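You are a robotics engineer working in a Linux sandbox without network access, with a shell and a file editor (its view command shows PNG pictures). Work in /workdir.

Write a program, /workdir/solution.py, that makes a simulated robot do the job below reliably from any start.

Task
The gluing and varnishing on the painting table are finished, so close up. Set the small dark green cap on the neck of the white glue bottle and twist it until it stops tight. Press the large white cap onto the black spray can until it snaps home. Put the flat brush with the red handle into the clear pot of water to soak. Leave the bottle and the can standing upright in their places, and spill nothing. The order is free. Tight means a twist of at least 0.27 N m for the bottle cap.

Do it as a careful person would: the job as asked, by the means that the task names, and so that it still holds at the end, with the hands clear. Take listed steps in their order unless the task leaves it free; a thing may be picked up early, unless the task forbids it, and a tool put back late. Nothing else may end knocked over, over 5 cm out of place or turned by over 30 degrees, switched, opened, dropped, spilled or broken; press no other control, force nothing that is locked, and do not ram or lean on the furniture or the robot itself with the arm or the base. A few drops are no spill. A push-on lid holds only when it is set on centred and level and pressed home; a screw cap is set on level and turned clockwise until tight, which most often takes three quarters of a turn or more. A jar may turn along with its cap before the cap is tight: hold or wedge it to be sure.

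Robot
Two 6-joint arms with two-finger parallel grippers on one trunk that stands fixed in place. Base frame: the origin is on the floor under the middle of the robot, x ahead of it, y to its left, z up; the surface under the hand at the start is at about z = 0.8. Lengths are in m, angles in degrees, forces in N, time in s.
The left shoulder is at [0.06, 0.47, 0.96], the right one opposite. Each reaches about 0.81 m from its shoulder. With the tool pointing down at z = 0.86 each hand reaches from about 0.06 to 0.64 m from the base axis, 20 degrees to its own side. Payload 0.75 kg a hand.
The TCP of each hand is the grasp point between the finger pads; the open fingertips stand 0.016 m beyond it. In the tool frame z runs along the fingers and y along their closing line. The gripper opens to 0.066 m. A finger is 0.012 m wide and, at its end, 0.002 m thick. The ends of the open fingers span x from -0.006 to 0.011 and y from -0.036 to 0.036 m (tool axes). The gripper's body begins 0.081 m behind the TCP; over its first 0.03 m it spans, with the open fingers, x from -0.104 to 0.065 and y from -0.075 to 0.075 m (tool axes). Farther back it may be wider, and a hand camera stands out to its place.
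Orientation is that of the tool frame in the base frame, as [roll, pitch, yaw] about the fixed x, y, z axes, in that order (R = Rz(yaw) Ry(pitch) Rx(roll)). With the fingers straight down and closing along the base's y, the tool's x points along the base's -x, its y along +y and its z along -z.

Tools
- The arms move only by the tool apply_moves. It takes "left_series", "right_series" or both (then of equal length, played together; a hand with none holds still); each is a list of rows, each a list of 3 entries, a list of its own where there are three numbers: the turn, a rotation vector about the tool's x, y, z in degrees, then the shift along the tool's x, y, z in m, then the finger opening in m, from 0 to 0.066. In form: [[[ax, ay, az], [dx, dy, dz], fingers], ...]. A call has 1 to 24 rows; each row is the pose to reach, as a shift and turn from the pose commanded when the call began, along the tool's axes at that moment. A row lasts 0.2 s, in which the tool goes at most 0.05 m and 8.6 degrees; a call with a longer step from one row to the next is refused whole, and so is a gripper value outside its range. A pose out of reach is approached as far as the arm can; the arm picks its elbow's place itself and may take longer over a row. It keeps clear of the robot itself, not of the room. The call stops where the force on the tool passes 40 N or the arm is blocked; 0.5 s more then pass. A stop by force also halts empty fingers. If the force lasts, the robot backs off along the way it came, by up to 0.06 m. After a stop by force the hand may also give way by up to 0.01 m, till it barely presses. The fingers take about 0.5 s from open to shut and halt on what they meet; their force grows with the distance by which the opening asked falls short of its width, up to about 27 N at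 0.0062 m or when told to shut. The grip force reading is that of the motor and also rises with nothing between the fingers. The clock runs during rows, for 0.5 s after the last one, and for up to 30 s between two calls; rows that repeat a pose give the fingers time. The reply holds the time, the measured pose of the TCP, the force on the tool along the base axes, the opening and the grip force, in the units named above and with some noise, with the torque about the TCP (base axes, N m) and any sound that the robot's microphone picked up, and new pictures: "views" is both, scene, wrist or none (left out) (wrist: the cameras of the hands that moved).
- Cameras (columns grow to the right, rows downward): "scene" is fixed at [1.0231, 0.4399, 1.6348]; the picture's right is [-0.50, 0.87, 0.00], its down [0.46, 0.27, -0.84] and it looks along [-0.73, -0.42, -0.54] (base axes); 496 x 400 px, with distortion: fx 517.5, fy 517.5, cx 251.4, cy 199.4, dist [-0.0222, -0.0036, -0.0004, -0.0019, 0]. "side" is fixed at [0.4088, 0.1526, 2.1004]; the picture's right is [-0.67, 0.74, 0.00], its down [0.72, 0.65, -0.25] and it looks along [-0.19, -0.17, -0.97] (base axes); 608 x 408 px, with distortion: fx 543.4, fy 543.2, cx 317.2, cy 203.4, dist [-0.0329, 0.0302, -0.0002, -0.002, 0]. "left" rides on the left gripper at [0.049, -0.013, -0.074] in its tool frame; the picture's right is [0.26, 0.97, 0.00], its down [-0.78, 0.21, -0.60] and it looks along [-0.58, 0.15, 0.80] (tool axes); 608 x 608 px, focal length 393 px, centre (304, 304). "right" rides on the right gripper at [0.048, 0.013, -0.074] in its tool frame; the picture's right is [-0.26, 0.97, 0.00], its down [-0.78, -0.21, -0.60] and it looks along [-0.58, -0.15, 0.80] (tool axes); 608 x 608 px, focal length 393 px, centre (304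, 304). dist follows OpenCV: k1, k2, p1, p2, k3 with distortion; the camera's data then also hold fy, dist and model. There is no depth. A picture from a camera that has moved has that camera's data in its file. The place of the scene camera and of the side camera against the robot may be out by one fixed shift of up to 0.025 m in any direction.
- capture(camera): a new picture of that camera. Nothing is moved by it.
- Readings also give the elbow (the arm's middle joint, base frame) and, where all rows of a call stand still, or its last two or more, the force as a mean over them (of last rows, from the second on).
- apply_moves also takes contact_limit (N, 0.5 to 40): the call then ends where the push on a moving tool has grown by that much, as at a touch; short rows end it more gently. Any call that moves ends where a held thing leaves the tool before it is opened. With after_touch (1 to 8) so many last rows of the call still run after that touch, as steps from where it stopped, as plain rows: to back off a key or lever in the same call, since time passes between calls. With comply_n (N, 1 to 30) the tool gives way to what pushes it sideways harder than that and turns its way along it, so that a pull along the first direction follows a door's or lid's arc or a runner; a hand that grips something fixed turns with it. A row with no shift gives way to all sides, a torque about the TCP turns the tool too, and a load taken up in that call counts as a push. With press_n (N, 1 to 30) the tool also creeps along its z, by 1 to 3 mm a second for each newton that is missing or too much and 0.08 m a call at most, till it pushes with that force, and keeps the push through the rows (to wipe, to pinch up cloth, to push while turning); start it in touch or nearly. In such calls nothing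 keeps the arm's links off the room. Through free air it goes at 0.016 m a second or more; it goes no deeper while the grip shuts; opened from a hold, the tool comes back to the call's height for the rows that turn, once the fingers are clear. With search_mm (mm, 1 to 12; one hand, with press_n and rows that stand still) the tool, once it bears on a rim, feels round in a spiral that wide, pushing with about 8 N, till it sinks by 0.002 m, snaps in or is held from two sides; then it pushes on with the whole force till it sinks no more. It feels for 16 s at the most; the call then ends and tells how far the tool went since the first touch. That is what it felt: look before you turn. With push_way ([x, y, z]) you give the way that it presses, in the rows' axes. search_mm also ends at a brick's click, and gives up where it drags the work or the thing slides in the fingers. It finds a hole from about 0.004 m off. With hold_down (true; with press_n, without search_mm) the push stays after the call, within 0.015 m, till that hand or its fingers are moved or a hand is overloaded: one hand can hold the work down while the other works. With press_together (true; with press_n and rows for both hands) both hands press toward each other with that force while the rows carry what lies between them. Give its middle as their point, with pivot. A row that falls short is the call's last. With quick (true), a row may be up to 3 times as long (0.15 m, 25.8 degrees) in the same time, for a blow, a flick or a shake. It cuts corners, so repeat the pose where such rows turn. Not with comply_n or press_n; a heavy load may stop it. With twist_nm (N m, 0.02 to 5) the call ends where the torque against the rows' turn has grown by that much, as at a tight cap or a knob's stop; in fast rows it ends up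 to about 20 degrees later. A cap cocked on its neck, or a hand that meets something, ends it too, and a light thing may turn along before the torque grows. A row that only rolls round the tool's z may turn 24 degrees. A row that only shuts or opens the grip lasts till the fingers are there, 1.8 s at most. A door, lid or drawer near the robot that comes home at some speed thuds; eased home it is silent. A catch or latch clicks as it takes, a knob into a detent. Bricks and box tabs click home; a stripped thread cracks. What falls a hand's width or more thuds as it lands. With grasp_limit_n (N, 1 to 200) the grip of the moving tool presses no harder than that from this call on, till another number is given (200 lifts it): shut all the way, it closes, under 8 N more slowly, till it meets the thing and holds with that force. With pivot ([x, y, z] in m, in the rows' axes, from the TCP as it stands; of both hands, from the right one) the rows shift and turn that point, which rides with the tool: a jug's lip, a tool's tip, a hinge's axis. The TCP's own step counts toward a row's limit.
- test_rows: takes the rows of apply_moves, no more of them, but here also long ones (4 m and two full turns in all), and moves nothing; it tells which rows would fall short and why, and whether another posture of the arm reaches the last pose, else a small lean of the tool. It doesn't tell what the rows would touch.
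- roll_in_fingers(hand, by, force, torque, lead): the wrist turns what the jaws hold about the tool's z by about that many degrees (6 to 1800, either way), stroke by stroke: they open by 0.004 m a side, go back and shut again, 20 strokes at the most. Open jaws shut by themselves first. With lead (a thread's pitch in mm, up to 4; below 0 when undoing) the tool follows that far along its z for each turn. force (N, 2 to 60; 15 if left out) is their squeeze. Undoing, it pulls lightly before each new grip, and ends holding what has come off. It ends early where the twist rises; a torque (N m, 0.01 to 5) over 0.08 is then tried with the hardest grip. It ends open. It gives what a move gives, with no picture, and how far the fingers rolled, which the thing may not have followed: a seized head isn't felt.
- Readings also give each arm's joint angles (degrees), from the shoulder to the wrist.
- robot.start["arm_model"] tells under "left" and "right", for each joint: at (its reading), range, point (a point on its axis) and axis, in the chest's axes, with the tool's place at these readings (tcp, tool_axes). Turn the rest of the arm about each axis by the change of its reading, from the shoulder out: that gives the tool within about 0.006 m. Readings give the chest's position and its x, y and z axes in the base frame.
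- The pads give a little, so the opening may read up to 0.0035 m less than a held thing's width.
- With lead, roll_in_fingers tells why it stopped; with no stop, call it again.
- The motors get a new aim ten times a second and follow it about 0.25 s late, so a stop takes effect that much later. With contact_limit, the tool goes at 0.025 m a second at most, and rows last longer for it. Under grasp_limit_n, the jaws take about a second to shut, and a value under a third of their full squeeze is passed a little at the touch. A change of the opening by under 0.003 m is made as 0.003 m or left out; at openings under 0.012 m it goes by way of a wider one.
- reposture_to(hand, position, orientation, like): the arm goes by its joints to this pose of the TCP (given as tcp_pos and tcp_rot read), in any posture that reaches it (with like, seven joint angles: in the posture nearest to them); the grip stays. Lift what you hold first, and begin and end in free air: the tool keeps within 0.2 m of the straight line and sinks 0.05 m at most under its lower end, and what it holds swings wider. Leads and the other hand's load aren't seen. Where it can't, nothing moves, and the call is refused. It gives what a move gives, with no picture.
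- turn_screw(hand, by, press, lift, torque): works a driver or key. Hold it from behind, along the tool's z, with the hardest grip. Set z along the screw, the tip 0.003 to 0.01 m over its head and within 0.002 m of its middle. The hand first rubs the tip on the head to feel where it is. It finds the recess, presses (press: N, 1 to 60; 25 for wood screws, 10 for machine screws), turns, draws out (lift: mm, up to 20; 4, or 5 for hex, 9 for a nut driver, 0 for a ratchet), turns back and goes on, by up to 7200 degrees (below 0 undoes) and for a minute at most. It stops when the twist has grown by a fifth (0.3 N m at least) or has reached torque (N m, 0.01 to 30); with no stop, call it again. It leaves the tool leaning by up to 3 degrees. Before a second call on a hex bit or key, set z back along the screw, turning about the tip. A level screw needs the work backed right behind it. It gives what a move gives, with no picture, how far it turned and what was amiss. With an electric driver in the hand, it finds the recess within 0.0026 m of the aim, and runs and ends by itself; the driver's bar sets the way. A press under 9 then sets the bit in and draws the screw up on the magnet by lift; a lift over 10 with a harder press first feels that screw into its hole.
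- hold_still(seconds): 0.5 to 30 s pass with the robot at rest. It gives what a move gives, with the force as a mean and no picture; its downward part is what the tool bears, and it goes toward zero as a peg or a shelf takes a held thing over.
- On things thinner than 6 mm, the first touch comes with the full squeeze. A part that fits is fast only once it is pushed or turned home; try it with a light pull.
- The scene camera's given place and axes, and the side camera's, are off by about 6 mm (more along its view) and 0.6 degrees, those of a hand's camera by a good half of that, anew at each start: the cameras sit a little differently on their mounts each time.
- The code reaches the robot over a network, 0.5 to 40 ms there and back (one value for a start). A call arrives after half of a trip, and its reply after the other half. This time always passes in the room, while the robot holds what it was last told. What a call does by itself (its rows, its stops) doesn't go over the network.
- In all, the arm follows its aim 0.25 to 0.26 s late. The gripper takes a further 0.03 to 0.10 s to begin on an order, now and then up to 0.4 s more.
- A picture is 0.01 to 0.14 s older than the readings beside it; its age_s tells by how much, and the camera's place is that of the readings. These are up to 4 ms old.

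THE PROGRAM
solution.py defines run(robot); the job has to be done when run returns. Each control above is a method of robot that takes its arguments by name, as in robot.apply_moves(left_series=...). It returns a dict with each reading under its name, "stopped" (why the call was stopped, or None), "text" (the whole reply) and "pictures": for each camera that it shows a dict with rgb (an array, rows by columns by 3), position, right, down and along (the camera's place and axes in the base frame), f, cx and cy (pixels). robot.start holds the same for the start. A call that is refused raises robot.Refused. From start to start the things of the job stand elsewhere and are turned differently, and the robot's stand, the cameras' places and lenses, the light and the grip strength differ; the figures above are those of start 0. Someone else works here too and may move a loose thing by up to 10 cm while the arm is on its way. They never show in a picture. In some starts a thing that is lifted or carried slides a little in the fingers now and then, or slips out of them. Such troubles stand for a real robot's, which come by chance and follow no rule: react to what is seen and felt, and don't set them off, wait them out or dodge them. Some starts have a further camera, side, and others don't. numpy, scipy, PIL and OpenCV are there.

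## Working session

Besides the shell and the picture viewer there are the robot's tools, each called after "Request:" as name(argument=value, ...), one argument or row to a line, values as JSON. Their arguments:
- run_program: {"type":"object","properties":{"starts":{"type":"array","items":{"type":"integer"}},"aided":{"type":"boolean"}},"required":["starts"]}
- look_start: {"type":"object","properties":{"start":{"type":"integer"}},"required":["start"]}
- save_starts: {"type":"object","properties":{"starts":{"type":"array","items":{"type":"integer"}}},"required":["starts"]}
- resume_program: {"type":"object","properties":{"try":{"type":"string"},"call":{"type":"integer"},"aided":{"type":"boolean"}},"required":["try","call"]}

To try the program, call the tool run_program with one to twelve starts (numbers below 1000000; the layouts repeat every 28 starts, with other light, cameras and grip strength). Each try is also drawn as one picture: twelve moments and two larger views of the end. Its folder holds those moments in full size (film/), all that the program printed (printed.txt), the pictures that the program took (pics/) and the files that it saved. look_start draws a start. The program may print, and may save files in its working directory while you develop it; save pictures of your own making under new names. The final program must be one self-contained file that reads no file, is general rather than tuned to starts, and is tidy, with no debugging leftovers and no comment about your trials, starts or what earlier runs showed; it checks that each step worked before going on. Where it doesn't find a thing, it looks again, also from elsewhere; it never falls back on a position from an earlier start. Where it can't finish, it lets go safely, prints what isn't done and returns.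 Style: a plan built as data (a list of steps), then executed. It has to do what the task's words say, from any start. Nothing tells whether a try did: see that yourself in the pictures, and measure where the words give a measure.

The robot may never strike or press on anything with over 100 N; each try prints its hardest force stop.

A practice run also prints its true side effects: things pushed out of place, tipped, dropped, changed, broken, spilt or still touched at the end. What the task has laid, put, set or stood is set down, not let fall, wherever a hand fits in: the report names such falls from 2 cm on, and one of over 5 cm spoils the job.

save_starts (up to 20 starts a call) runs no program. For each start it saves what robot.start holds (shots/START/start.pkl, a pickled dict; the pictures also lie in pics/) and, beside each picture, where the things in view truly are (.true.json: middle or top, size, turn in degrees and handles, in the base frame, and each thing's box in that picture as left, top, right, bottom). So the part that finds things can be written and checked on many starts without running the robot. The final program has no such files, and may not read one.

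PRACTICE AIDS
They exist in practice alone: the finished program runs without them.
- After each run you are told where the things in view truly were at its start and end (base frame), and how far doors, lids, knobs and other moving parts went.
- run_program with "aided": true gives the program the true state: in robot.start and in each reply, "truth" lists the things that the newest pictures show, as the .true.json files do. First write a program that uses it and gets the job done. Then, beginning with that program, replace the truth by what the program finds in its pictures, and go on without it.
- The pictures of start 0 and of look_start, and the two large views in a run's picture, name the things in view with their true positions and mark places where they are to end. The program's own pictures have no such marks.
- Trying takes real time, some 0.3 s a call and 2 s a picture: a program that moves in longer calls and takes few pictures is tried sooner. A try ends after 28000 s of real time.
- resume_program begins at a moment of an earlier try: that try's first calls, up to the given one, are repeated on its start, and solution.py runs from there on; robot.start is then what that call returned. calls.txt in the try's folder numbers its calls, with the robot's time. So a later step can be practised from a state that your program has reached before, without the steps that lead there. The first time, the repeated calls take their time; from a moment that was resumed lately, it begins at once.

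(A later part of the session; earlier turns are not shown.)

View /workdir/runs/060_start190/film.png

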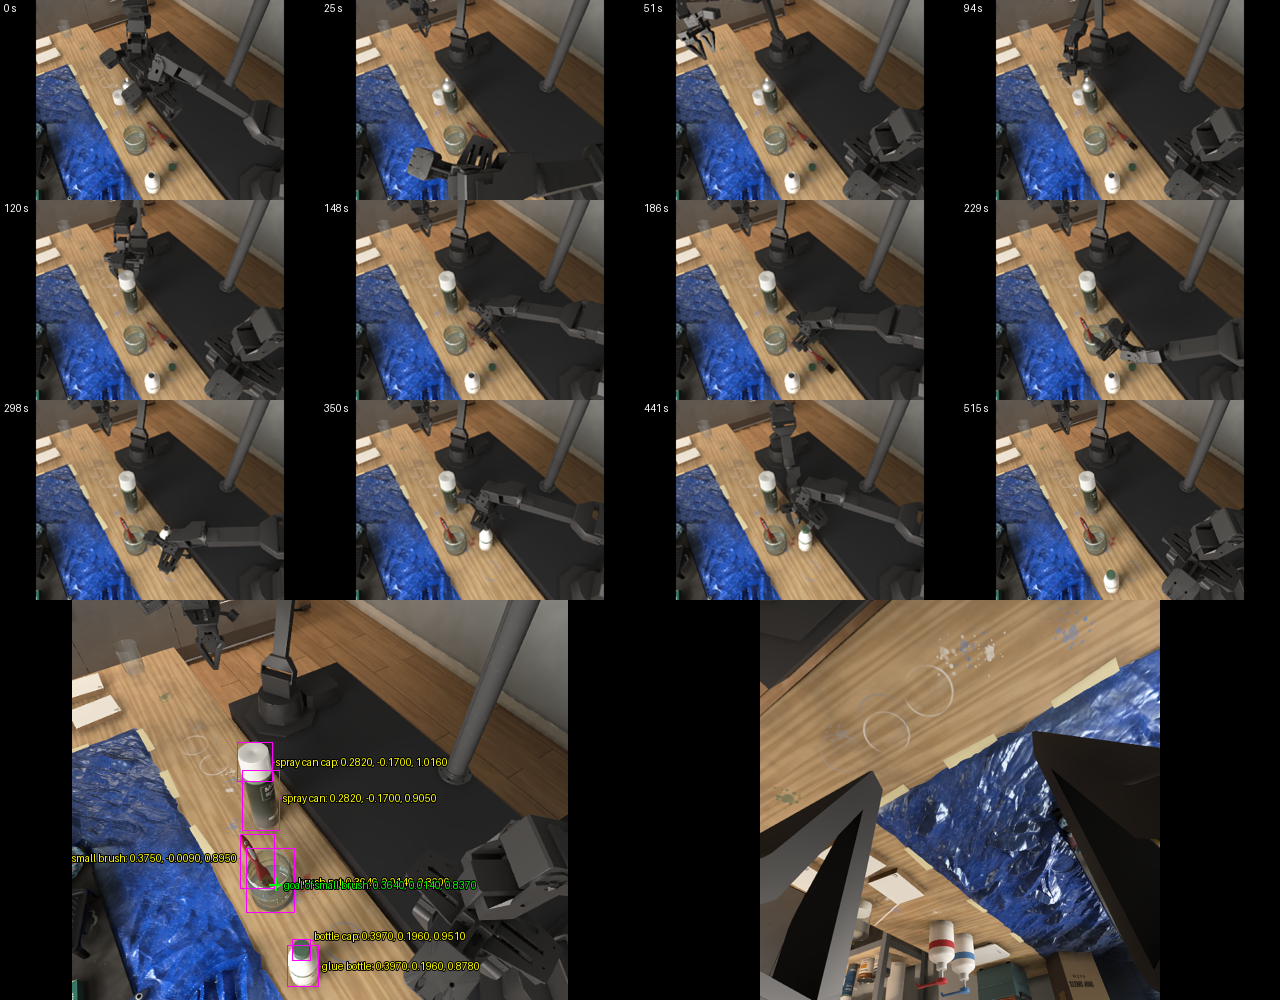

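Request:
run_program(
  starts=[242,243,244,245,246,247,248,249,250,251,252,253],
  aided=false,
)

```text
start 242: the program ran to its end; ended at 765 s after 515 calls; force stops 0; side effects: none; picture: runs/061_start242/film.png
truly, at the start (base frame, m): glue bottle middle [0.477, 0.208, 0.878], turned 145.0 degrees; spray can middle [0.508, -0.228, 0.905], turned 54.0 degrees; small brush middle [0.347, -0.024, 0.805], turned 94.0 degrees; brush pot middle [0.459, -0.08, 0.86], turned 106.0 degrees; spray nozzle middle [0.508, -0.228, 1.022], slid to -0.0 (shut 0.0, open 0.003); spray can cap middle [0.41, -0.31, 0.827], turned -90.0 degrees; bottle cap middle [0.39, 0.13, 0.809], turned -90.0 degrees
truly, at the end (base frame, m): glue bottle middle [0.479, 0.208, 0.878], turned 144.0 degrees; spray can middle [0.508, -0.228, 0.905], turned 54.0 degrees; small brush middle [0.478, -0.062, 0.896], turned -135.0 degrees; brush pot middle [0.459, -0.08, 0.86], turned 106.0 degrees; spray can cap middle [0.508, -0.228, 1.016], turned -67.0 degrees; spray nozzle middle [0.508, -0.228, 1.022], slid to -0.0 (shut 0.0, open 0.003); bottle cap middle [0.479, 0.208, 0.951], turned -22.0 degrees
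truly, parts that move: spray nozzle slides from 0 (shut) to 3 (open) mm: -0 at the start, -0 to -0 on the way, -0 at the end
The painting table is closed up.

start 243: the program ran to its end; ended at 474 s after 305 calls; force stops 0; side effects: none; picture: runs/061_start243/film.png
truly, at the start (base frame, m): glue bottle middle [0.484, 0.021, 0.878], turned -132.0 degrees; spray can middle [0.387, -0.221, 0.905], turned 23.0 degrees; small brush middle [0.313, -0.068, 0.805], turned -99.0 degrees; brush pot middle [0.472, -0.097, 0.86], turned -148.0 degrees; spray nozzle middle [0.387, -0.221, 1.022], slid to -0.0 (shut 0.0, open 0.003); spray can cap middle [0.41, -0.31, 0.827], turned -90.0 degrees
truly, at the end (base frame, m): glue bottle middle [0.483, 0.021, 0.878], turned -135.0 degrees; spray can middle [0.388, -0.219, 0.905], turned 24.0 degrees; small brush middle [0.496, -0.089, 0.895], turned -156.0 degrees; brush pot middle [0.472, -0.097, 0.86], turned -148.0 degrees; spray can cap middle [0.388, -0.219, 1.016], turned -95.0 degrees; spray nozzle middle [0.388, -0.219, 1.022], slid to -0.0 (shut 0.0, open 0.003); bottle cap middle [0.483, 0.021, 0.951], turned 104.0 degrees
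truly, parts that move: spray nozzle slides from 0 (shut) to 3 (open) mm: -0 at the start, -0 to -0 on the way, -0 at the end
The painting table is closed up.

start 244: the program ran to its end; ended at 463 s after 287 calls; force stops 0; side effects: none; picture: runs/061_start244/film.png
truly, at the start (base frame, m): glue bottle middle [0.457, 0.194, 0.878], turned -48.0 degrees; spray can middle [0.459, -0.193, 0.905], turned 5.0 degrees; small brush middle [0.311, -0.117, 0.805], turned 53.0 degrees; brush pot middle [0.454, -0.002, 0.86], turned 72.0 degrees; spray nozzle middle [0.459, -0.193, 1.022], slid to -0.0 (shut 0.0, open 0.003); spray can cap middle [0.36, -0.26, 0.827], turned -90.0 degrees; bottle cap middle [0.34, 0.18, 0.809], turned -90.0 degrees
truly, at the end (base frame, m): glue bottle middle [0.458, 0.196, 0.878], turned -51.0 degrees; spray can middle [0.459, -0.193, 0.905], turned 5.0 degrees; small brush middle [0.463, 0.008, 0.887], turned -138.0 degrees; brush pot middle [0.454, -0.002, 0.86], turned 72.0 degrees; spray can cap middle [0.459, -0.193, 1.016], turned -43.0 degrees; spray nozzle middle [0.459, -0.193, 1.022], slid to -0.0 (shut 0.0, open 0.003); bottle cap middle [0.458, 0.196, 0.951], turned 46.0 degrees
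truly, parts that move: spray nozzle slides from 0 (shut) to 3 (open) mm: -0 at the start, -0 to -0 on the way, -0 at the end
The painting table is closed up.

start 245: the program ran to its end; ended at 560 s after 331 calls; force stops 0; side effects: none; picture: runs/061_start245/film.png
truly, at the start (base frame, m): glue bottle middle [0.42, 0.261, 0.878], turned -51.0 degrees; spray can middle [0.394, -0.049, 0.905], turned 99.0 degrees; small brush middle [0.267, 0.023, 0.805], turned -102.0 degrees; brush pot middle [0.434, 0.117, 0.86], turned -127.0 degrees; spray nozzle middle [0.394, -0.049, 1.022], slid to -0.0 (shut 0.0, open 0.003); spray can cap middle [0.36, -0.21, 0.827], turned -90.0 degrees; bottle cap middle [0.34, 0.23, 0.809], turned -90.0 degrees
truly, at the end (base frame, m): glue bottle middle [0.421, 0.264, 0.878], turned -56.0 degrees; spray can middle [0.4, -0.056, 0.905], turned 100.0 degrees; small brush middle [0.452, 0.103, 0.894], turned 138.0 degrees; brush pot middle [0.434, 0.117, 0.86], turned -127.0 degrees; bottle cap middle [0.421, 0.264, 0.951], turned -178.0 degrees; spray can cap middle [0.4, -0.056, 1.016], turned -80.0 degrees; spray nozzle middle [0.4, -0.056, 1.022], slid to -0.0 (shut 0.0, open 0.003)
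truly, parts that move: spray nozzle slides from 0 (shut) to 3 (open) mm: -0 at the start, -0 to -0 on the way, -0 at the end
The painting table is closed up.

start 246: the program ran to its end; ended at 848 s after 510 calls; force stops 0; side effects: none; picture: runs/061_start246/film.png
truly, at the start (base frame, m): glue bottle middle [0.395, 0.199, 0.878], turned -148.0 degrees; spray can middle [0.282, -0.17, 0.905], turned -90.0 degrees; small brush middle [0.244, 0.031, 0.805], turned 101.0 degrees; brush pot middle [0.364, 0.014, 0.86], turned -13.0 degrees; spray nozzle middle [0.282, -0.17, 1.022], slid to -0.0 (shut 0.0, open 0.003); bottle cap middle [0.29, 0.18, 0.809], turned -90.0 degrees; spray can cap middle [0.31, -0.26, 0.827], turned -90.0 degrees
truly, at the end (base frame, m): glue bottle middle [0.395, 0.2, 0.878], turned -148.0 degrees; spray can middle [0.282, -0.17, 0.905], turned -90.0 degrees; small brush middle [0.372, -0.014, 0.896], turned 107.0 degrees; brush pot middle [0.365, 0.012, 0.86], turned -13.0 degrees; spray can cap middle [0.282, -0.17, 1.016], turned -94.0 degrees; spray nozzle middle [0.282, -0.17, 1.022], slid to -0.0 (shut 0.0, open 0.003); bottle cap middle [0.395, 0.2, 0.951], turned 107.0 degrees
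truly, parts that move: spray nozzle slides from 0 (shut) to 3 (open) mm: -0 at the start, -0 to -0 on the way, -0 at the end
Trouble while trying to put the brush into the pot: stopped in row 13 (left hand): the held thing left the tool; the commanded pose is now the measured one.
The painting table is closed up.

start 247: the program ran to its end; ended at 415 s after 252 calls; force stops 0; side effects: none; picture: runs/061_start247/film.png
truly, at the start (base frame, m): glue bottle middle [0.43, 0.081, 0.878], turned 84.0 degrees; spray can middle [0.466, -0.232, 0.905], turned -168.0 degrees; small brush middle [0.286, -0.073, 0.805], turned 118.0 degrees; brush pot middle [0.441, -0.108, 0.86], turned -152.0 degrees; spray nozzle middle [0.466, -0.232, 1.022], slid to -0.0 (shut 0.0, open 0.003); spray can cap middle [0.36, -0.26, 0.827], turned -90.0 degrees; bottle cap middle [0.34, 0.18, 0.809], turned -90.0 degrees
truly, at the end (base frame, m): glue bottle middle [0.431, 0.08, 0.878], turned 77.0 degrees; spray can middle [0.465, -0.231, 0.905], turned -168.0 degrees; small brush middle [0.466, -0.105, 0.895], turned -167.0 degrees; brush pot middle [0.441, -0.108, 0.86], turned -152.0 degrees; spray can cap middle [0.465, -0.231, 1.016], turned -123.0 degrees; spray nozzle middle [0.465, -0.231, 1.022], slid to -0.0 (shut 0.0, open 0.003); bottle cap middle [0.431, 0.08, 0.951], turned 170.0 degrees
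truly, parts that move: spray nozzle slides from 0 (shut) to 3 (open) mm: -0 at the start, -0 to -0 on the way, -0 at the end
The painting table is closed up.

start 248: the program ran to its end; ended at 481 s after 294 calls; force stops 0; side effects: none; picture: runs/061_start248/film.png
truly, at the start (base frame, m): glue bottle middle [0.47, 0.273, 0.878], turned -98.0 degrees; spray can middle [0.449, -0.132, 0.905], turned 12.0 degrees; small brush middle [0.276, 0.167, 0.805], turned 95.0 degrees; brush pot middle [0.374, 0.012, 0.86], turned -61.0 degrees; spray nozzle middle [0.449, -0.132, 1.022], slid to -0.0 (shut 0.0, open 0.003); bottle cap middle [0.34, 0.28, 0.809], turned -90.0 degrees; spray can cap middle [0.36, -0.16, 0.827], turned -90.0 degrees
truly, at the end (base frame, m): glue bottle middle [0.471, 0.275, 0.878], turned -100.0 degrees; spray can middle [0.449, -0.132, 0.905], turned 12.0 degrees; small brush middle [0.391, -0.003, 0.893], turned 139.0 degrees; brush pot middle [0.374, 0.012, 0.86], turned -61.0 degrees; bottle cap middle [0.471, 0.275, 0.951], turned 87.0 degrees; spray can cap middle [0.449, -0.132, 1.016], turned -126.0 degrees; spray nozzle middle [0.449, -0.132, 1.022], slid to -0.0 (shut 0.0, open 0.003)
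truly, parts that move: spray nozzle slides from 0 (shut) to 3 (open) mm: -0 at the start, -0 to -0 on the way, -0 at the end
The painting table is closed up.

start 249: the program ran to its end; ended at 484 s after 320 calls; force stops 0; side effects: none; picture: runs/061_start249/film.png
truly, at the start (base frame, m): glue bottle middle [0.419, 0.208, 0.878], turned -30.0 degrees; spray can middle [0.381, -0.153, 0.905], turned 68.0 degrees; small brush middle [0.314, 0.046, 0.805], turned -53.0 degrees; brush pot middle [0.454, 0.002, 0.86], turned -98.0 degrees; spray nozzle middle [0.381, -0.153, 1.022], slid to -0.0 (shut 0.0, open 0.003); bottle cap middle [0.34, 0.18, 0.809], turned -90.0 degrees; spray can cap middle [0.36, -0.26, 0.827], turned -90.0 degrees
truly, at the end (base frame, m): glue bottle middle [0.42, 0.206, 0.878], turned -33.0 degrees; spray can middle [0.381, -0.153, 0.905], turned 67.0 degrees; small brush middle [0.457, -0.011, 0.887], turned 111.0 degrees; brush pot middle [0.454, 0.002, 0.86], turned -98.0 degrees; spray can cap middle [0.381, -0.153, 1.016], turned -71.0 degrees; spray nozzle middle [0.381, -0.153, 1.022], slid to -0.0 (shut 0.0, open 0.003); bottle cap middle [0.42, 0.206, 0.951], turned 51.0 degrees
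truly, parts that move: spray nozzle slides from 0 (shut) to 3 (open) mm: -0 at the start, -0 to -0 on the way, -0 at the end
The painting table is closed up.

start 250: the program ran to its end; ended at 480 s after 291 calls; force stops 0; side effects: none; picture: runs/061_start250/film.png
truly, at the start (base frame, m): glue bottle middle [0.36, 0.246, 0.878], turned -67.0 degrees; spray can middle [0.388, -0.163, 0.905], turned -156.0 degrees; small brush middle [0.261, 0.135, 0.805], turned -82.0 degrees; brush pot middle [0.405, -0.004, 0.86], turned 118.0 degrees; spray nozzle middle [0.388, -0.163, 1.022], slid to -0.0 (shut 0.0, open 0.003); bottle cap middle [0.34, 0.18, 0.809], turned -90.0 degrees; spray can cap middle [0.36, -0.26, 0.827], turned -90.0 degrees
truly, at the end (base frame, m): glue bottle middle [0.364, 0.242, 0.878], turned -76.0 degrees; spray can middle [0.388, -0.163, 0.905], turned -156.0 degrees; small brush middle [0.428, -0.02, 0.897], turned 139.0 degrees; brush pot middle [0.405, -0.004, 0.86], turned 118.0 degrees; bottle cap middle [0.364, 0.242, 0.951], turned 70.0 degrees; spray can cap middle [0.388, -0.163, 1.016], turned -60.0 degrees; spray nozzle middle [0.388, -0.163, 1.022], slid to -0.0 (shut 0.0, open 0.003)
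truly, parts that move: spray nozzle slides from 0 (shut) to 3 (open) mm: -0 at the start, -0 to -0 on the way, -0 at the end
The painting table is closed up.

start 251: the program ran to its end; ended at 450 s after 282 calls; force stops 0; side effects: none; picture: runs/061_start251/film.png
truly, at the start (base frame, m): glue bottle middle [0.409, 0.252, 0.878], turned -137.0 degrees; spray can middle [0.415, -0.23, 0.905], turned -10.0 degrees; small brush middle [0.261, -0.044, 0.805], turned 101.0 degrees; brush pot middle [0.38, -0.029, 0.86], turned 46.0 degrees; spray nozzle middle [0.415, -0.23, 1.022], slid to -0.0 (shut 0.0, open 0.003); bottle cap middle [0.29, 0.18, 0.809], turned -90.0 degrees; spray can cap middle [0.31, -0.26, 0.827], turned -90.0 degrees
truly, at the end (base frame, m): glue bottle middle [0.41, 0.254, 0.878], turned -140.0 degrees; spray can middle [0.415, -0.23, 0.905], turned -9.0 degrees; small brush middle [0.398, -0.008, 0.896], turned -126.0 degrees; brush pot middle [0.38, -0.029, 0.86], turned 46.0 degrees; spray can cap middle [0.415, -0.23, 1.016], turned -123.0 degrees; spray nozzle middle [0.415, -0.23, 1.022], slid to -0.0 (shut 0.0, open 0.003); bottle cap middle [0.41, 0.254, 0.951], turned 29.0 degrees
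truly, parts that move: spray nozzle slides from 0 (shut) to 3 (open) mm: -0 at the start, -0 to -0 on the way, -0 at the end
The painting table is closed up.

start 252: the program ran to its end; ended at 831 s after 422 calls; force stops 0; side effects: none; picture: runs/061_start252/film.png
truly, at the start (base frame, m): glue bottle middle [0.346, 0.194, 0.878], turned 95.0 degrees; spray can middle [0.325, -0.206, 0.905], turned 14.0 degrees; small brush middle [0.27, -0.053, 0.805], turned -90.0 degrees; brush pot middle [0.364, -0.086, 0.86], turned -105.0 degrees; spray nozzle middle [0.325, -0.206, 1.022], slid to -0.0 (shut 0.0, open 0.003); spray can cap middle [0.31, -0.31, 0.827], turned -90.0 degrees; bottle cap middle [0.29, 0.13, 0.809], turned -90.0 degrees
truly, at the end (base frame, m): glue bottle middle [0.347, 0.196, 0.878], turned 95.0 degrees; spray can middle [0.324, -0.205, 0.905], turned 14.0 degrees; small brush middle [0.375, -0.108, 0.925], turned 147.0 degrees; brush pot middle [0.364, -0.086, 0.86], turned -105.0 degrees; spray can cap middle [0.324, -0.205, 1.016], turned -80.0 degrees; spray nozzle middle [0.324, -0.205, 1.022], slid to -0.0 (shut 0.0, open 0.003); bottle cap middle [0.347, 0.196, 0.951], turned 37.0 degrees
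truly, parts that move: spray nozzle slides from 0 (shut) to 3 (open) mm: -0 at the start, -0 to -0 on the way, -0 at the end
Trouble while trying to put the brush into the pot: stopped in row 13 (left hand): the held thing left the tool; the commanded pose is now the measured one.
Trouble while trying to put the brush into the pot: did not find the brush.
Trouble while trying to put the brush into the pot: did not find the brush.
Trouble while trying to put the brush into the pot: did not find the brush.
Trouble while trying to put the brush into the pot: did not find the brush.
Trouble while trying to put the brush into the pot: did not find the brush.
Not done: put the brush into the pot.

start 253: the program ran to its end; ended at 585 s after 344 calls; force stops 0; side effects: none; picture: runs/061_start253/film.png
truly, at the start (base frame, m): glue bottle middle [0.396, 0.223, 0.878], turned 85.0 degrees; spray can middle [0.415, -0.164, 0.905], turned -87.0 degrees; small brush middle [0.321, -0.005, 0.805], turned 90.0 degrees; brush pot middle [0.404, 0.009, 0.86], turned -3.0 degrees; spray nozzle middle [0.415, -0.164, 1.022], slid to -0.0 (shut 0.0, open 0.003); bottle cap middle [0.29, 0.18, 0.809], turned -90.0 degrees; spray can cap middle [0.31, -0.26, 0.827], turned -90.0 degrees
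truly, at the end (base frame, m): glue bottle middle [0.396, 0.225, 0.878], turned 84.0 degrees; spray can middle [0.415, -0.164, 0.905], turned -87.0 degrees; small brush middle [0.42, 0.032, 0.897], turned -125.0 degrees; brush pot middle [0.404, 0.009, 0.86], turned -3.0 degrees; bottle cap middle [0.396, 0.225, 0.951], turned 92.0 degrees; spray can cap middle [0.415, -0.164, 1.016], turned -60.0 degrees; spray nozzle middle [0.415, -0.164, 1.022], slid to -0.0 (shut 0.0, open 0.003)
truly, parts that move: spray nozzle slides from 0 (shut) to 3 (open) mm: -0 at the start, -0 to -0 on the way, -0 at the end
Trouble while trying to put the brush into the pot: the brush is not where it was.
The painting table is closed up.
```

View /workdir/runs/061_start252/film.png

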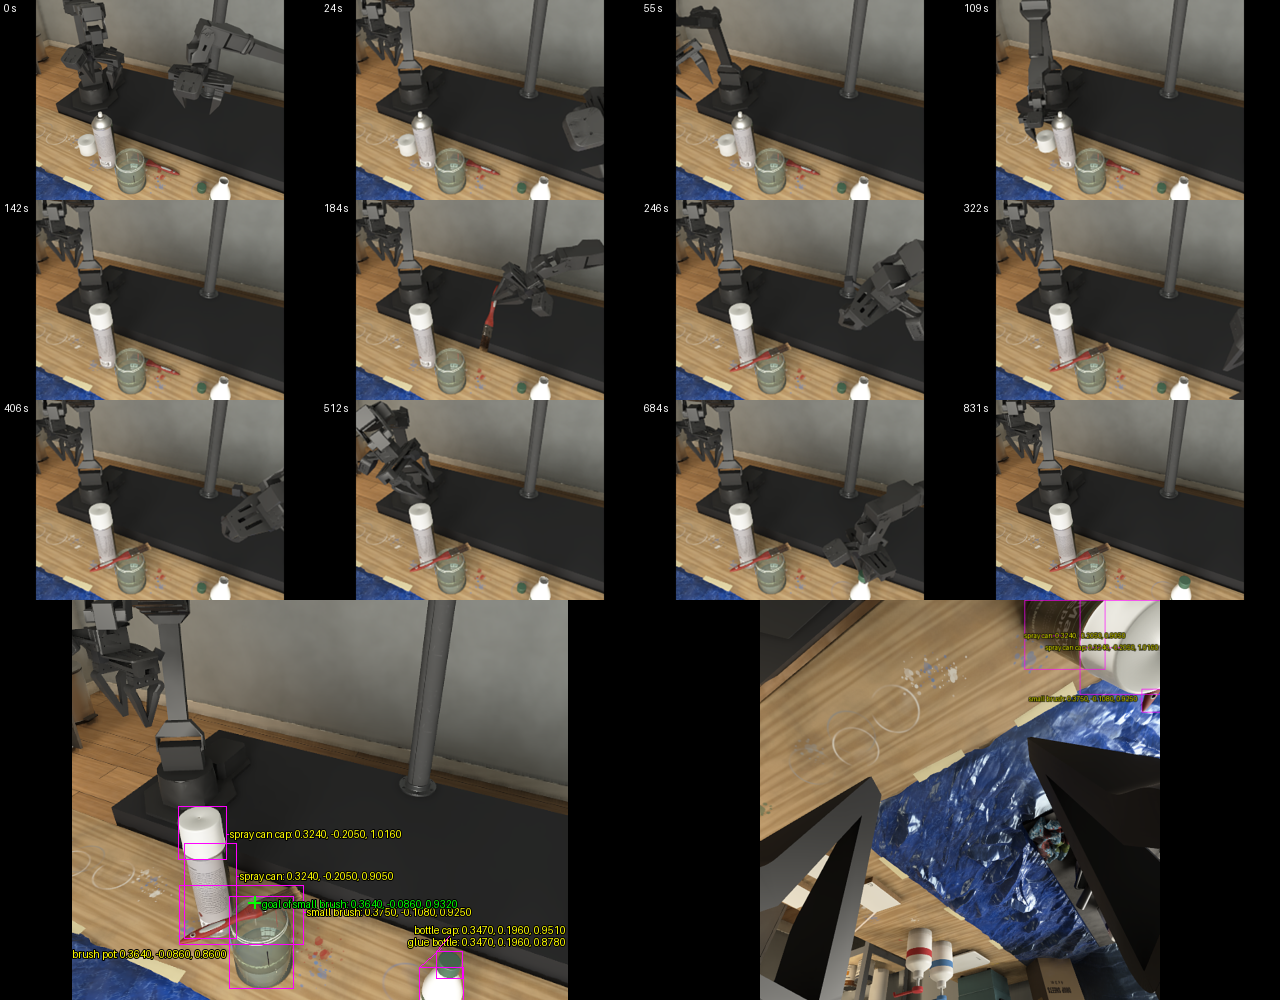

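```bash
cd /workdir/runs; ls 061_start252 061_start252/film; ls 061_start252/pics | wc -l; sed -n 95,135p 061_start252/calls.txt | cut -c1-200
```

```text
061_start252:
calls.txt
film
film.png
pics
printed.txt
solution.py

061_start252/film:
00_0s.png
01_24s.png
02_55s.png
03_109s.png
04_142s.png
05_184s.png
06_246s.png
07_322s.png
08_406s.png
09_512s.png
10_684s.png
11_831s.png
220
95 216.9 s apply_moves
96 219.6 s apply_moves
97 224.0 s apply_moves
98 224.0 s capture
99 227.0 s apply_moves
100 227.0 s capture
101 229.0 s apply_moves
102 229.0 s capture
103 232.0 s apply_moves
104 232.0 s capture
105 235.0 s apply_moves
106 235.1 s capture
107 240.5 s apply_moves
108 245.8 s apply_moves
109 246.7 s apply_moves
110 246.8 s capture
111 250.4 s apply_moves
112 250.4 s capture
113 252.2 s apply_moves
114 256.6 s apply_moves
115 256.6 s capture
116 259.7 s apply_moves
117 259.7 s capture
118 261.7 s apply_moves
119 261.8 s capture
120 264.8 s apply_moves
121 264.8 s capture
122 267.8 s apply_moves
123 267.8 s capture
124 273.3 s apply_moves
125 278.6 s apply_moves
126 279.5 s apply_moves
127 279.6 s capture
128 283.2 s apply_moves
129 283.3 s capture
130 284.9 s apply_moves
131 305.0 s apply_moves
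132 305.9 s apply_moves
133 306.0 s capture
134 309.0 s apply_moves
135 309.0 s capture
```

```bash
cd /workdir/dev; cat src/3_vision.py src/5_things.py
```

```text
# ---------------------------------------------------------------- pictures

class View:
    """A picture from a hand camera, placed by the arm's calibration."""

    def __init__(self, arm, picture):
        self.arm, self.opening = arm, arm.width
        self.rgb = picture['rgb']
        self.image = cv2.GaussianBlur(self.rgb.astype(np.float32), (0, 0), 0.8)
        self.focal, self.centre = picture['f'], np.array([picture['cx'], picture['cy']]) - 0.5
        tool = camera_pose(picture) @ arm.camera_as_read.inverse()
        self.reading = arm.sharpen(arm.reading, tool)
        self.free = np.ones(self.rgb.shape[:2], np.uint8)  # pixels that the hand does not cover

    @property
    def tool(self):
        return self.arm.frames(self.reading + self.arm.offsets)[0]

    @property
    def pose(self):
        return self.tool @ self.arm.camera

    def project(self, points, frame=Pose()):
        """Pixels of points that are given in a frame."""
        local = (self.pose.inverse() @ frame)(points)
        return local[..., :2] / np.maximum(local[..., 2:], 0.01) * self.focal + self.centre

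    def rays(self, pixels):
        """Unit directions through pixels, in the camera's axes."""
        return unit(np.c_[(pixels - self.centre) / self.focal, np.ones(len(pixels))])

    def cover(self, points, frame):
        """Rule out the part of the picture that a convex body hides."""
        points = points[(self.pose.inverse() @ frame)(points)[:, 2] > 0.005]
        if len(points):
            hull = cv2.convexHull(self.project(points, frame).clip(-5000, 5000).astype(np.int32))
            cv2.fillConvexPoly(self.free, hull, 0)
            cv2.polylines(self.free, [hull], True, 0, 8)

    def cover_fingers(self, opening=None):
        self.free = np.ones_like(self.free)
        for finger in both_fingers(FINGER[FINGER[:, 2] > -0.06], opening or self.opening):
            self.cover(finger, self.tool)

    def look_up(self, image, pixels):
        """An image's values at pixels; 0 beyond its border."""
        column, row = np.moveaxis(np.rint(pixels).astype(int), -1, 0)
        rows, columns = image.shape[:2]
        inside = (column > 2) & (row > 2) & (column < columns - 3) & (row < rows - 3)
        return (image[row * inside, column * inside].T * inside.T).T

    def grain(self):
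        """The direction of the edges round each pixel, as doubled angles."""
        field = edge_directions(self.image, 4) * self.free
        real, imaginary = (cv2.GaussianBlur(part, (0, 0), 3) for part in (field.real, field.imag))
        return real + 1j * imaginary

    def trace(self, outline, pose):
        """The points of an outline that are in sight, with their pixels and normals."""
        points, tangents = outline((pose.inverse() @ self.pose).p)
        pixels = self.project(points, pose)
        normals = unit(self.project(points + 1e-4 * tangents, pose) - pixels)[:, ::-1] * [1, -1]
        seen = self.look_up(self.free, pixels) > 0
        return points[seen], pixels[seen], normals[seen]

    def edges(self, pixels, normals, reach):
        """Distance along each normal to the best edge within reach, and that edge's contrast.

        Only edges that run square to the normal count.
        """
        steps = np.arange(-reach - 2, reach + 3)
        lines = pixels[:, None] + normals[:, None] * steps[:, None]
        sideways = normals[:, None, ::-1] * [1, -1]
        profiles = np.array([cv2.remap(self.image, (lines + k * sideways).astype(np.float32), None,
                                       cv2.INTER_LINEAR, borderMode=cv2.BORDER_REPLICATE)
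                             for k in (-1.5, 0, 1.5)])
        slope = np.linalg.norm((profiles[:, :, 2:] - profiles[:, :, :-2]).mean(0), axis=2)
        skew = np.linalg.norm(profiles[2] - profiles[0], axis=2)[:, 2:-2] / 1.5
        before, here, after = slope[:, :-2], slope[:, 1:-1], slope[:, 2:]
        peaks = ((here >= before) & (here >= after) & (skew < 0.45 * here)) * here
        peaks = peaks * self.look_up(self.free, lines[:, 2:-2])
        best = np.argmax(np.sqrt(peaks) * np.exp(-0.5 * (steps[2:-2] / reach) ** 2), axis=1)
        a, b, c, contrast = (v[np.arange(len(best)), best] for v in (before, here, after, peaks))
        return best - reach + (c - a) / np.maximum(4 * b - 2 * a - 2 * c, 1e-6), contrast


def edge_directions(image, faint):
    """Each pixel's edge normal as a doubled angle; edges that are much over faint count in full."""
    root = np.sqrt(image)
    slope = cv2.Sobel(root, -1, 1, 0) + 1j * cv2.Sobel(root, -1, 0, 1)
    return (slope ** 2).sum(2) / ((np.abs(slope) ** 2).sum(2) + faint)


def fit_outline(outline, place, x, views, reaches, fewest=50):
    """Move a model until its outline lies on the edges in the views.

    outline(eye) gives points and tangents in the model's frame; place(x) gives the model's pose
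    for x, in standard deviations. Returns the pose and the share of the outline that has an edge.
    With under the fewest points in sight, the missing ones count as without an edge.
    """
    pose, support = place(x), 0.0
    for reach in reaches:
        nearby = [place(x + d) for d in np.eye(len(x)) * 1e-3]
        gaps, slopes, hits = [], [], []
        for view in views:
            points, pixels, normals = view.trace(outline, pose)
            if len(points) < 8:
                continue
            gap, contrast = view.edges(pixels, normals, reach)
            slope = np.stack([((view.project(points, other) - pixels) * normals).sum(1) / 1e-3
                              for other in nearby], 1)
            gaps.append(gap[contrast > 4])
            slopes.append(slope[contrast > 4])
            distance = np.linalg.norm(pose(points) - view.pose.p, axis=1)
            tolerance = np.maximum(1.2, 4e-4 * view.focal / distance)
            hits.extend((contrast > 4) & (np.abs(gap) < tolerance))
        if not hits:
            return pose, 0.0
        gaps, slopes, start = np.concatenate(gaps), np.vstack(slopes), x
        for scale in (1.0, 0.6, 0.4):
            x = robust_step(x, slopes @ (x - start) - gaps, slopes, scale * reach, 1 + reach / 3)
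        pose, support = place(x), np.sum(hits) / max(len(hits), fewest)
    return pose, support


def polyline(corners, spacing):
    """Points and tangents along a chain of corners."""
    pieces = []
    for a, b in zip(corners, corners[1:]):
        count = int(np.linalg.norm(b - a) / spacing) + 1
        share = (np.arange(count)[:, None] + 0.5) / count
        pieces.append(np.c_[a + share * (b - a), np.tile(unit(b - a), (count, 1))])
    return np.hsplit(np.vstack(pieces), 2)


# ---------------------------------------------------------------- the things

class Round:
    """A round thing about its z axis. Profile and rings are (radius, height) pairs in mm."""

    yaws, fewest, leeway, inertia = [0], 50, 0, 0

    def __init__(self, profile, rings, clear=False, false_tilt=0):
        self.profile, self.rings, self.clear = np.array(profile) / 1000, rings, clear
        self.false_tilt = false_tilt  # the tilt that highlights on a rounded edge can feign
        self.marks = [self.circle(r, z, min(0.003, r / 8)) for r, z in np.array(rings) / 1000]
        self.radius, self.height = self.profile.max(0)
        section = np.vstack([[0, 0], self.profile, [0, self.height]])
        line = polyline(np.insert(section, 1, 0, axis=1), 0.006)[0]
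        self.points = np.vstack([self.circle(r, z, 0.006)[0]
                                 for r, z in np.vstack([line[:, ::2], self.profile])])

    @staticmethod
    def circle(radius, height, spacing):
        angle = np.linspace(0, 2 * np.pi, int(2 * np.pi * radius / spacing) + 4, endpoint=False)
        c, s = np.cos(angle), np.sin(angle)
        return np.c_[radius * c, radius * s, height + 0 * c], np.c_[-s, c, 0 * c]

    def radius_at(self, height):
        return np.interp(height, self.profile[:, 1], self.profile[:, 0], left=0, right=0)

    def with_cap(self, cap, height):
        """This shape under a cap that has its lower edge at a height."""
        def stack(own, added):
            return [(r, z) for r, z in own if z < edge - 1] + [(r, z + edge) for r, z in added]

        edge, waist = 1000 * height, (1000 * self.radius_at(height - 0.002), -0.5)
        return Round(stack(1000 * self.profile, [waist, *1000 * cap.profile]),
                     stack(self.rings, cap.rings))

    def width_at(self, tool):
        """How wide the thing is between the fingers of a tool that is placed in its frame."""
        return 2 * self.radius_at(tool([[0, 0, 0], [0, 0, 0.015]])[:, 2]).max()

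    @staticmethod
    def has_colour(views, pose):
        return True

    def outline(self, eye):
        """Points and tangents of the rings and of the silhouette, as far as the eye sees them."""
        parts = list(self.marks)
        wall, way = polyline(np.insert(self.profile, 1, 0, axis=1), 0.003)
        graze = (wall[:, 0] + way[:, 0] / way[:, 2] * (eye[2] - wall[:, 2])) / np.hypot(*eye[:2])
        keep = np.abs(graze) < 0.9
        for side in (1, -1):
            R = turn('z', bearing(eye) + side * np.degrees(np.arccos(graze[keep])))
            parts.append([np.einsum('nij,nj->ni', R, v[keep]) for v in (wall, way)])
        points, tangents = (np.vstack(v) for v in zip(*parts))
        if self.clear:
            return points, tangents
        distances = np.geomspace(0.002, 0.2, 20)[:, None]
        sight = points[:, None] + unit(eye - points)[:, None] * distances
        hidden = np.hypot(sight[..., 0], sight[..., 1]) < self.radius_at(sight[..., 2]) - 0.0004
        return points[~hidden.any(1)], tangents[~hidden.any(1)]


class Brush:
    """The flat brush: x runs from the handle's end to the bristles, and it lies on z = 0."""

    yaws, fewest = range(0, 360, 4), 28  # the fingers may hide all but the handle's end
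    clear, height, false_tilt = False, 0.01, 0
    leeway = np.array([0, 0, 0.006, 0, 4, 0])  # one end may rest on something
    inertia = 0.003  # the extra support that it takes to believe in a mm or a degree of slip
    SIDE = np.array([(-97, 1), (-90, 4), (-80, 6.3), (-65, 8), (-50, 8.3), (-35, 7.3), (-20, 5.3),
                     (-12, 5.2), (0, 7), (10, 10.3), (18, 12), (28, 12.3), (95, 12.5)]) / 1000
    INLAY = np.array([(-66.5, 0), (-64, 2.8), (-56, 4.3), (-38, 4.3), (-29, 2.8), (-26, 0)]) / 1000
    FERRULE = np.array([[(x, -11), (x, 11)] for x in (28.5, 59.5)]) / 1000
    RED = np.array([(x, 0, 8) for x in (-20, -10, 0, 10, 20)]) / 1000
    TIP = np.array([0.096, 0, 0.005])

    def __init__(self):
        self.marks = [self.mark([self.SIDE, self.SIDE * [1, -1]], 0.005),
                      self.mark([self.INLAY, self.INLAY * [1, -1], *self.FERRULE], 0.009)]
        self.points = np.vstack([self.marks[0][0][::2] + [0, 0, z] for z in (-0.004, 0.004)])

    @staticmethod
    def mark(chains, height):
        lines = [polyline(np.insert(chain, 2, height, axis=1), 0.003) for chain in chains]
        return [np.vstack(parts) for parts in zip(*lines)]

    def width_at(self, tool):
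        return 2 * np.interp(tool([PAD_TIP])[0, 0], *self.SIDE.T)

    def has_colour(self, views, pose):
        """Whether the handle shows red in the views."""
        spots = [(view, view.project(self.RED, pose)) for view in views]
        red, green, blue = np.vstack([
            view.look_up(view.image, pixels)[view.look_up(view.free, pixels) > 0]
            for view, pixels in spots]).T
        return np.sum((red > 1.6 * green) & (red > 1.6 * blue)) > 0.3 * len(red)

    def outline(self, eye):
        """Points and tangents of the marks; none if seen edge on, where any one edge would fit."""
        edge_on = abs(eye[2] - self.TIP[2]) < 0.008
        return [np.vstack(parts)[:0 if edge_on else None] for parts in zip(*self.marks)]


class BrushOnEdge(Brush):
    """The brush on its narrow side, as it may land after a fall."""

    height = 0.028
    STANCE = Pose([0, 0, 0.012], turn('y', -2.7) @ turn('x', 90))

    def __init__(self):
        super().__init__()
        self.points = self.STANCE(self.points - [0, 0, 0.005])

    def width_at(self, tool):
        return Brush.height

    def outline(self, eye):
        """The upper edge of the far face, and the lower edge and the ferrule of the near one."""
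        near = -0.002 * np.sign(eye[1])
        parts = self.mark([self.SIDE], -near), self.mark([self.SIDE * [1, -1], *self.FERRULE], near)
        points, tangents = (np.vstack(v) for v in zip(*parts))
        return self.STANCE(points), tangents @ self.STANCE.R.T


SHAPES = {
    'bottle': Round([(27, 0), (27.2, 95), (12, 138), (12, 157)],
                    [(27, 0), (27.4, 77.6), (27.4, 87.6), (10.7, 157)]),
    'bottle cap': Round([(15, 0), (15, 17), (13.8, 18)], [(15, 0), (13.8, 18)], false_tilt=7.5),
    'can': Round([(32.5, 0), (32.5, 188), (29, 190), (20, 205), (13.4, 209), (13.4, 213),
                  (6.5, 214), (5.9, 228.8)], [(32, 0), (32.5, 188.2), (13.4, 213), (5.9, 228.8)]),
    'can cap': Round([(33, 0), (31.9, 51.5), (30.5, 54)], [(33.1, 0), (31.4, 52.9)], false_tilt=6),
    'pot': Round([(46.5, 0), (46.5, 97), (43, 106), (42.5, 119)],
                 [(46, 0), (46.2, 40), (42.5, 119)], clear=True),
    'brush': Brush(),
}
STANCES = {'brush': [SHAPES['brush'], BrushOnEdge()]}  # for things that can lie in several ways


# ---------------------------------------------------------------- finding the things

SCATTER = np.random.default_rng(0).normal(0, 1.5, (2500, 6))  # in standard deviations
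CELL = 0.002
GRID = np.stack(np.meshgrid(np.arange(0.15, 0.68, CELL), np.arange(-0.52, 0.52, CELL)), -1)


def shared_edges(views, height):
    """The edge directions, as doubled angles, that the views agree on in a level plane."""
    total, count = 0, 0.5
    for view in views:
        pixels = view.project(np.insert(GRID, 2, TABLE + height, axis=2)).astype(np.float32)
        seen = cv2.erode(view.look_up(view.free, pixels), np.ones((3, 3)))
        flattened = cv2.remap(view.image, pixels, None, cv2.INTER_LINEAR)
        total = total + seen * edge_directions(flattened, 10)
        count = count + seen
    return np.complex64(total / count)


def table_edge(views):
    """The x at which the bright table top begins."""
    strip = np.insert(GRID[np.abs(GRID[:, 0, 1]) < 0.3, :100], 2, TABLE, axis=2)
    shades = []
    for view in views:
        pixels = view.project(strip)
        seen = view.look_up(view.free, pixels)
        shades.append(np.where(seen, view.look_up(view.image[..., 0], pixels), np.nan))
    profile = np.nanpercentile(shades, 35, axis=(0, 1))
    rise = profile[4:] - profile[:-4]
    return strip[0, np.nonzero(rise > 0.6 * np.nanmax(rise))[0][-1] + 1, 0]


def candidates(shape, views, count=400):
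    """Poses for a shape that stands on the table, the likeliest first."""
    fields = [shared_edges(views, points[0, 2]) for points, _ in shape.marks]
    scores = np.zeros((len(shape.yaws), *GRID.shape[:2]), np.float32)
    half = int(np.abs(shape.points[:, :2]).max() / CELL) + 2
    for score, yaw in zip(scores, shape.yaws):
        for field, mark in zip(fields, shape.marks):
            points, tangents = (v @ turn('z', yaw).T for v in mark)
            template = np.zeros((2 * half + 1, 2 * half + 1), np.complex64)
            column, row = np.rint(points[:, :2] / CELL).astype(int).T + half
            np.add.at(template, (row, column), -(tangents @ [1, 1j, 0]) ** 2)
            for part in (np.real, np.imag):
                score += cv2.filter2D(part(field), -1, part(template),
                                      borderType=cv2.BORDER_CONSTANT)
    best = scores.max(0)
    rows, columns = np.nonzero(best == cv2.dilate(best, np.ones((7, 7))))
    order = np.argsort(-best[rows, columns])[:count]
    return [Pose([*GRID[r, c], TABLE], turn('z', shape.yaws[scores[:, r, c].argmax()]))
            for r, c in zip(rows[order], columns[order])]


def fit_shape(shape, frame, spread, views, offset=Pose(), start=np.zeros(6)):
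    """Fit a shape at an offset from a frame, which may be off by spread in its own axes."""
    return fit_outline(shape.outline, lambda x: frame.nudged(x * spread) @ offset, start, views,
                       (16, 10, 6, 4, 3, 2), shape.fewest)


def track(shape, frame, spread, view, offset=Pose()):
    """Fit a shape to one view, starting from the likeliest of many poses round the expected one."""
    points, tangents = (v[::2] for v in shape.outline(((frame @ offset).inverse() @ view.pose).p))
    scattered = Pose(SCATTER[:, :3] * spread[:3], from_rotvec(SCATTER[:, 3:] * spread[3:]))
    pixels, ahead = (view.project(scattered(offset(v)), frame)
                     for v in (points, points + 1e-4 * tangents))
    normals = unit(ahead - pixels) @ [1j, 1]
    scores = (view.look_up(view.grain(), pixels) * normals ** 2).real.sum(1)
    starts = [np.zeros(6), *SCATTER[np.argsort(-scores)[:5]]]
    return best_fit(fit_shape(shape, frame, spread, [view], offset, start) for start in starts)


def best_fit(fits):
    return max(fits, key=lambda fit: fit[1], default=(None, 0.0))
```

```bash
cd /workdir/runs; grep -l "left the tool" */printed.txt | while read f; do echo "$f: $(grep -h 'Trouble' $f | cut -c24-110 | head -3 | tr '\n' '|') $(tail -1 $f | cut -c1-50)"; done | tail -32; sed -n 55,92p 061_start252/calls.txt | tr '\n' ';'
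```

```text
026_start19/printed.txt:  press the white cap onto the spray can: the can cap does not sit properly in the jaws.| press the white cap onto the spray can: the can cap did not snap home.| put the brush into the pot: the right arm was stopped: stopped in row 10 (right hand):| Not done: put the brush into the pot.
029_start42/printed.txt:  put the brush into the pot: there is no spot with room to work on the brush.| put the brush into the pot: the right arm has no clear way.| set the green cap on the glue bottle: stopped in row 1 (left hand): the held thing lef| Not done: put the brush into the pot.
033_start66/printed.txt:  put the brush into the pot: the brush is not where it should be.| set the green cap on the glue bottle: stopped in row 1 (left hand): the held thing lef| put the glue bottle back in its place: stopped in row 8 (left hand): the held thing le| The painting table is closed up.
033_start82/printed.txt:  set the green cap on the glue bottle: stopped in row 5 (left hand): the held thing lef| The painting table is closed up.
036_start107/printed.txt:  put the brush into the pot: stopped in row 6 (right hand): the held thing left the too| The painting table is closed up.
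036_start109/printed.txt:  press the white cap onto the spray can: the can cap did not stay on.| press the white cap onto the spray can: did not find the can cap.| press the white cap onto the spray can: did not find the can cap.| Not done: press the white cap onto the spray can.
036_start64/printed.txt:  put the brush into the pot: the brush is not where it was.| put the brush into the pot: stopped in row 6 (left hand): the held thing left the tool| The painting table is closed up.
037_start109/printed.txt:  press the white cap onto the spray can: the can cap did not snap home.| put the glue bottle back in its place: stopped in row 4 (left hand): the held thing le| put the glue bottle back in its place: stopped in row 1 (left hand): the held thing le| The painting table is closed up.
040_start138/printed.txt:  put the brush into the pot: stopped in row 6 (left hand): the held thing left the tool| put the brush into the pot: stopped in row 11 (left hand): the held thing left the too| put the brush into the pot: could not make sure where the brush is.| Not done: put the brush into the pot.
042_start153/printed.txt:  put the brush into the pot: stopped in row 24 (right hand): the held thing left the to| put the brush into the pot: did not find the brush.| put the brush into the pot: did not find the brush.| Not done: put the brush into the pot.
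048_start156/printed.txt:  put the brush into the pot: the brush is not where it was.| put the brush into the pot: the brush is not where it was.| put the brush into the pot: could not make sure where the brush is.| Trouble while trying to put the brush into the pot
049_start157/printed.txt:  put the brush into the pot: stopped in row 4 (left hand): the held thing left the tool| put the brush into the pot: there is no spot with room to work on the brush.| put the brush into the pot: there is no spot with room to work on the brush.| Not done: put the brush into the pot; put the glue
049_start161/printed.txt:  set the green cap on the glue bottle: stopped in row 4 (left hand): the held thing lef| set the green cap on the glue bottle: the bottle cap did not slip over the neck.| The painting table is closed up.
049_start166/printed.txt:  put the brush into the pot: stopped in row 9 (left hand): the held thing left the tool| put the brush into the pot: the brush is not where it was.| put the glue bottle back in its place: stopped in row 5 (left hand): the held thing le| The painting table is closed up.
049_start167/printed.txt:  put the brush into the pot: stopped in row 18 (right hand): the held thing left the to| put the brush into the pot: there is no clear way for the brush.| The painting table is closed up.
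052_start173/printed.txt:  set the green cap on the glue bottle: stopped in row 3 (left hand): the held thing lef| The painting table is closed up.
052_start175/printed.txt:  put the brush into the pot: stopped in row 8 (right hand): the held thing left the too| The painting table is closed up.
052_start181/printed.txt:  put the brush into the pot: stopped in row 15 (right hand): the held thing left the to| put the brush into the pot: the left hand has no room to work.| put the brush into the pot: the left hand has no room to work.| Not done: put the brush into the pot.
053_start186/printed.txt:  set the green cap on the glue bottle: stopped in row 5 (left hand): the held thing lef| The painting table is closed up.
053_start187/printed.txt:  set the green cap on the glue bottle: stopped in row 1 (left hand): the held thing lef| The painting table is closed up.
053_start189/printed.txt:  put the brush into the pot: stopped in row 12 (left hand): the held thing left the too| put the brush into the pot: the left hand has no room to work.| put the brush into the pot: the left hand has no room to work.| Not done: put the brush into the pot.
055_start181/printed.txt:  put the brush into the pot: stopped in row 1 (left hand): the held thing left the tool| Trouble while trying to put the brush into the pot
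056_start201/printed.txt:  put the glue bottle back in its place: stopped in row 5 (left hand): the held thing le| The painting table is closed up.
056_start206/printed.txt:  put the brush into the pot: stopped in row 13 (right hand): the held thing left the to| The painting table is closed up.
056_start211/printed.txt:  put the brush into the pot: stopped in row 4 (right hand): the held thing left the too| The painting table is closed up.
061_start246/printed.txt:  put the brush into the pot: stopped in row 13 (left hand): the held thing left the too| The painting table is closed up.
061_start252/printed.txt:  put the brush into the pot: stopped in row 13 (left hand): the held thing left the too| put the brush into the pot: did not find the brush.| put the brush into the pot: did not find the brush.| Not done: put the brush into the pot.
55 127.7 s apply_moves;56 129.8 s apply_moves;57 131.4 s apply_moves;58 133.4 s apply_moves;59 135.9 s apply_moves;60 136.8 s apply_moves;61 137.6 s apply_moves;62 137.6 s capture;63 142.0 s apply_moves;64 144.6 s apply_moves;65 150.3 s apply_moves;66 151.5 s apply_moves;67 151.5 s capture;68 153.3 s apply_moves;69 154.0 s apply_moves;70 154.7 s apply_moves;71 154.8 s capture;72 155.7 s apply_moves;73 156.4 s apply_moves;74 157.3 s apply_moves;75 159.1 s apply_moves;76 160.0 s apply_moves;77 161.3 s apply_moves;78 163.1 s apply_moves;79 164.0 s apply_moves;80 164.1 s capture;81 170.5 s apply_moves;82 176.0 s apply_moves;83 177.4 s apply_moves;84 177.4 s capture;85 183.6 s apply_moves;86 189.0 s apply_moves;87 194.4 s apply_moves;88 196.9 s apply_moves;89 196.9 s capture;90 201.1 s apply_moves;91 202.5 s apply_moves;92 205.4 s apply_moves;
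```

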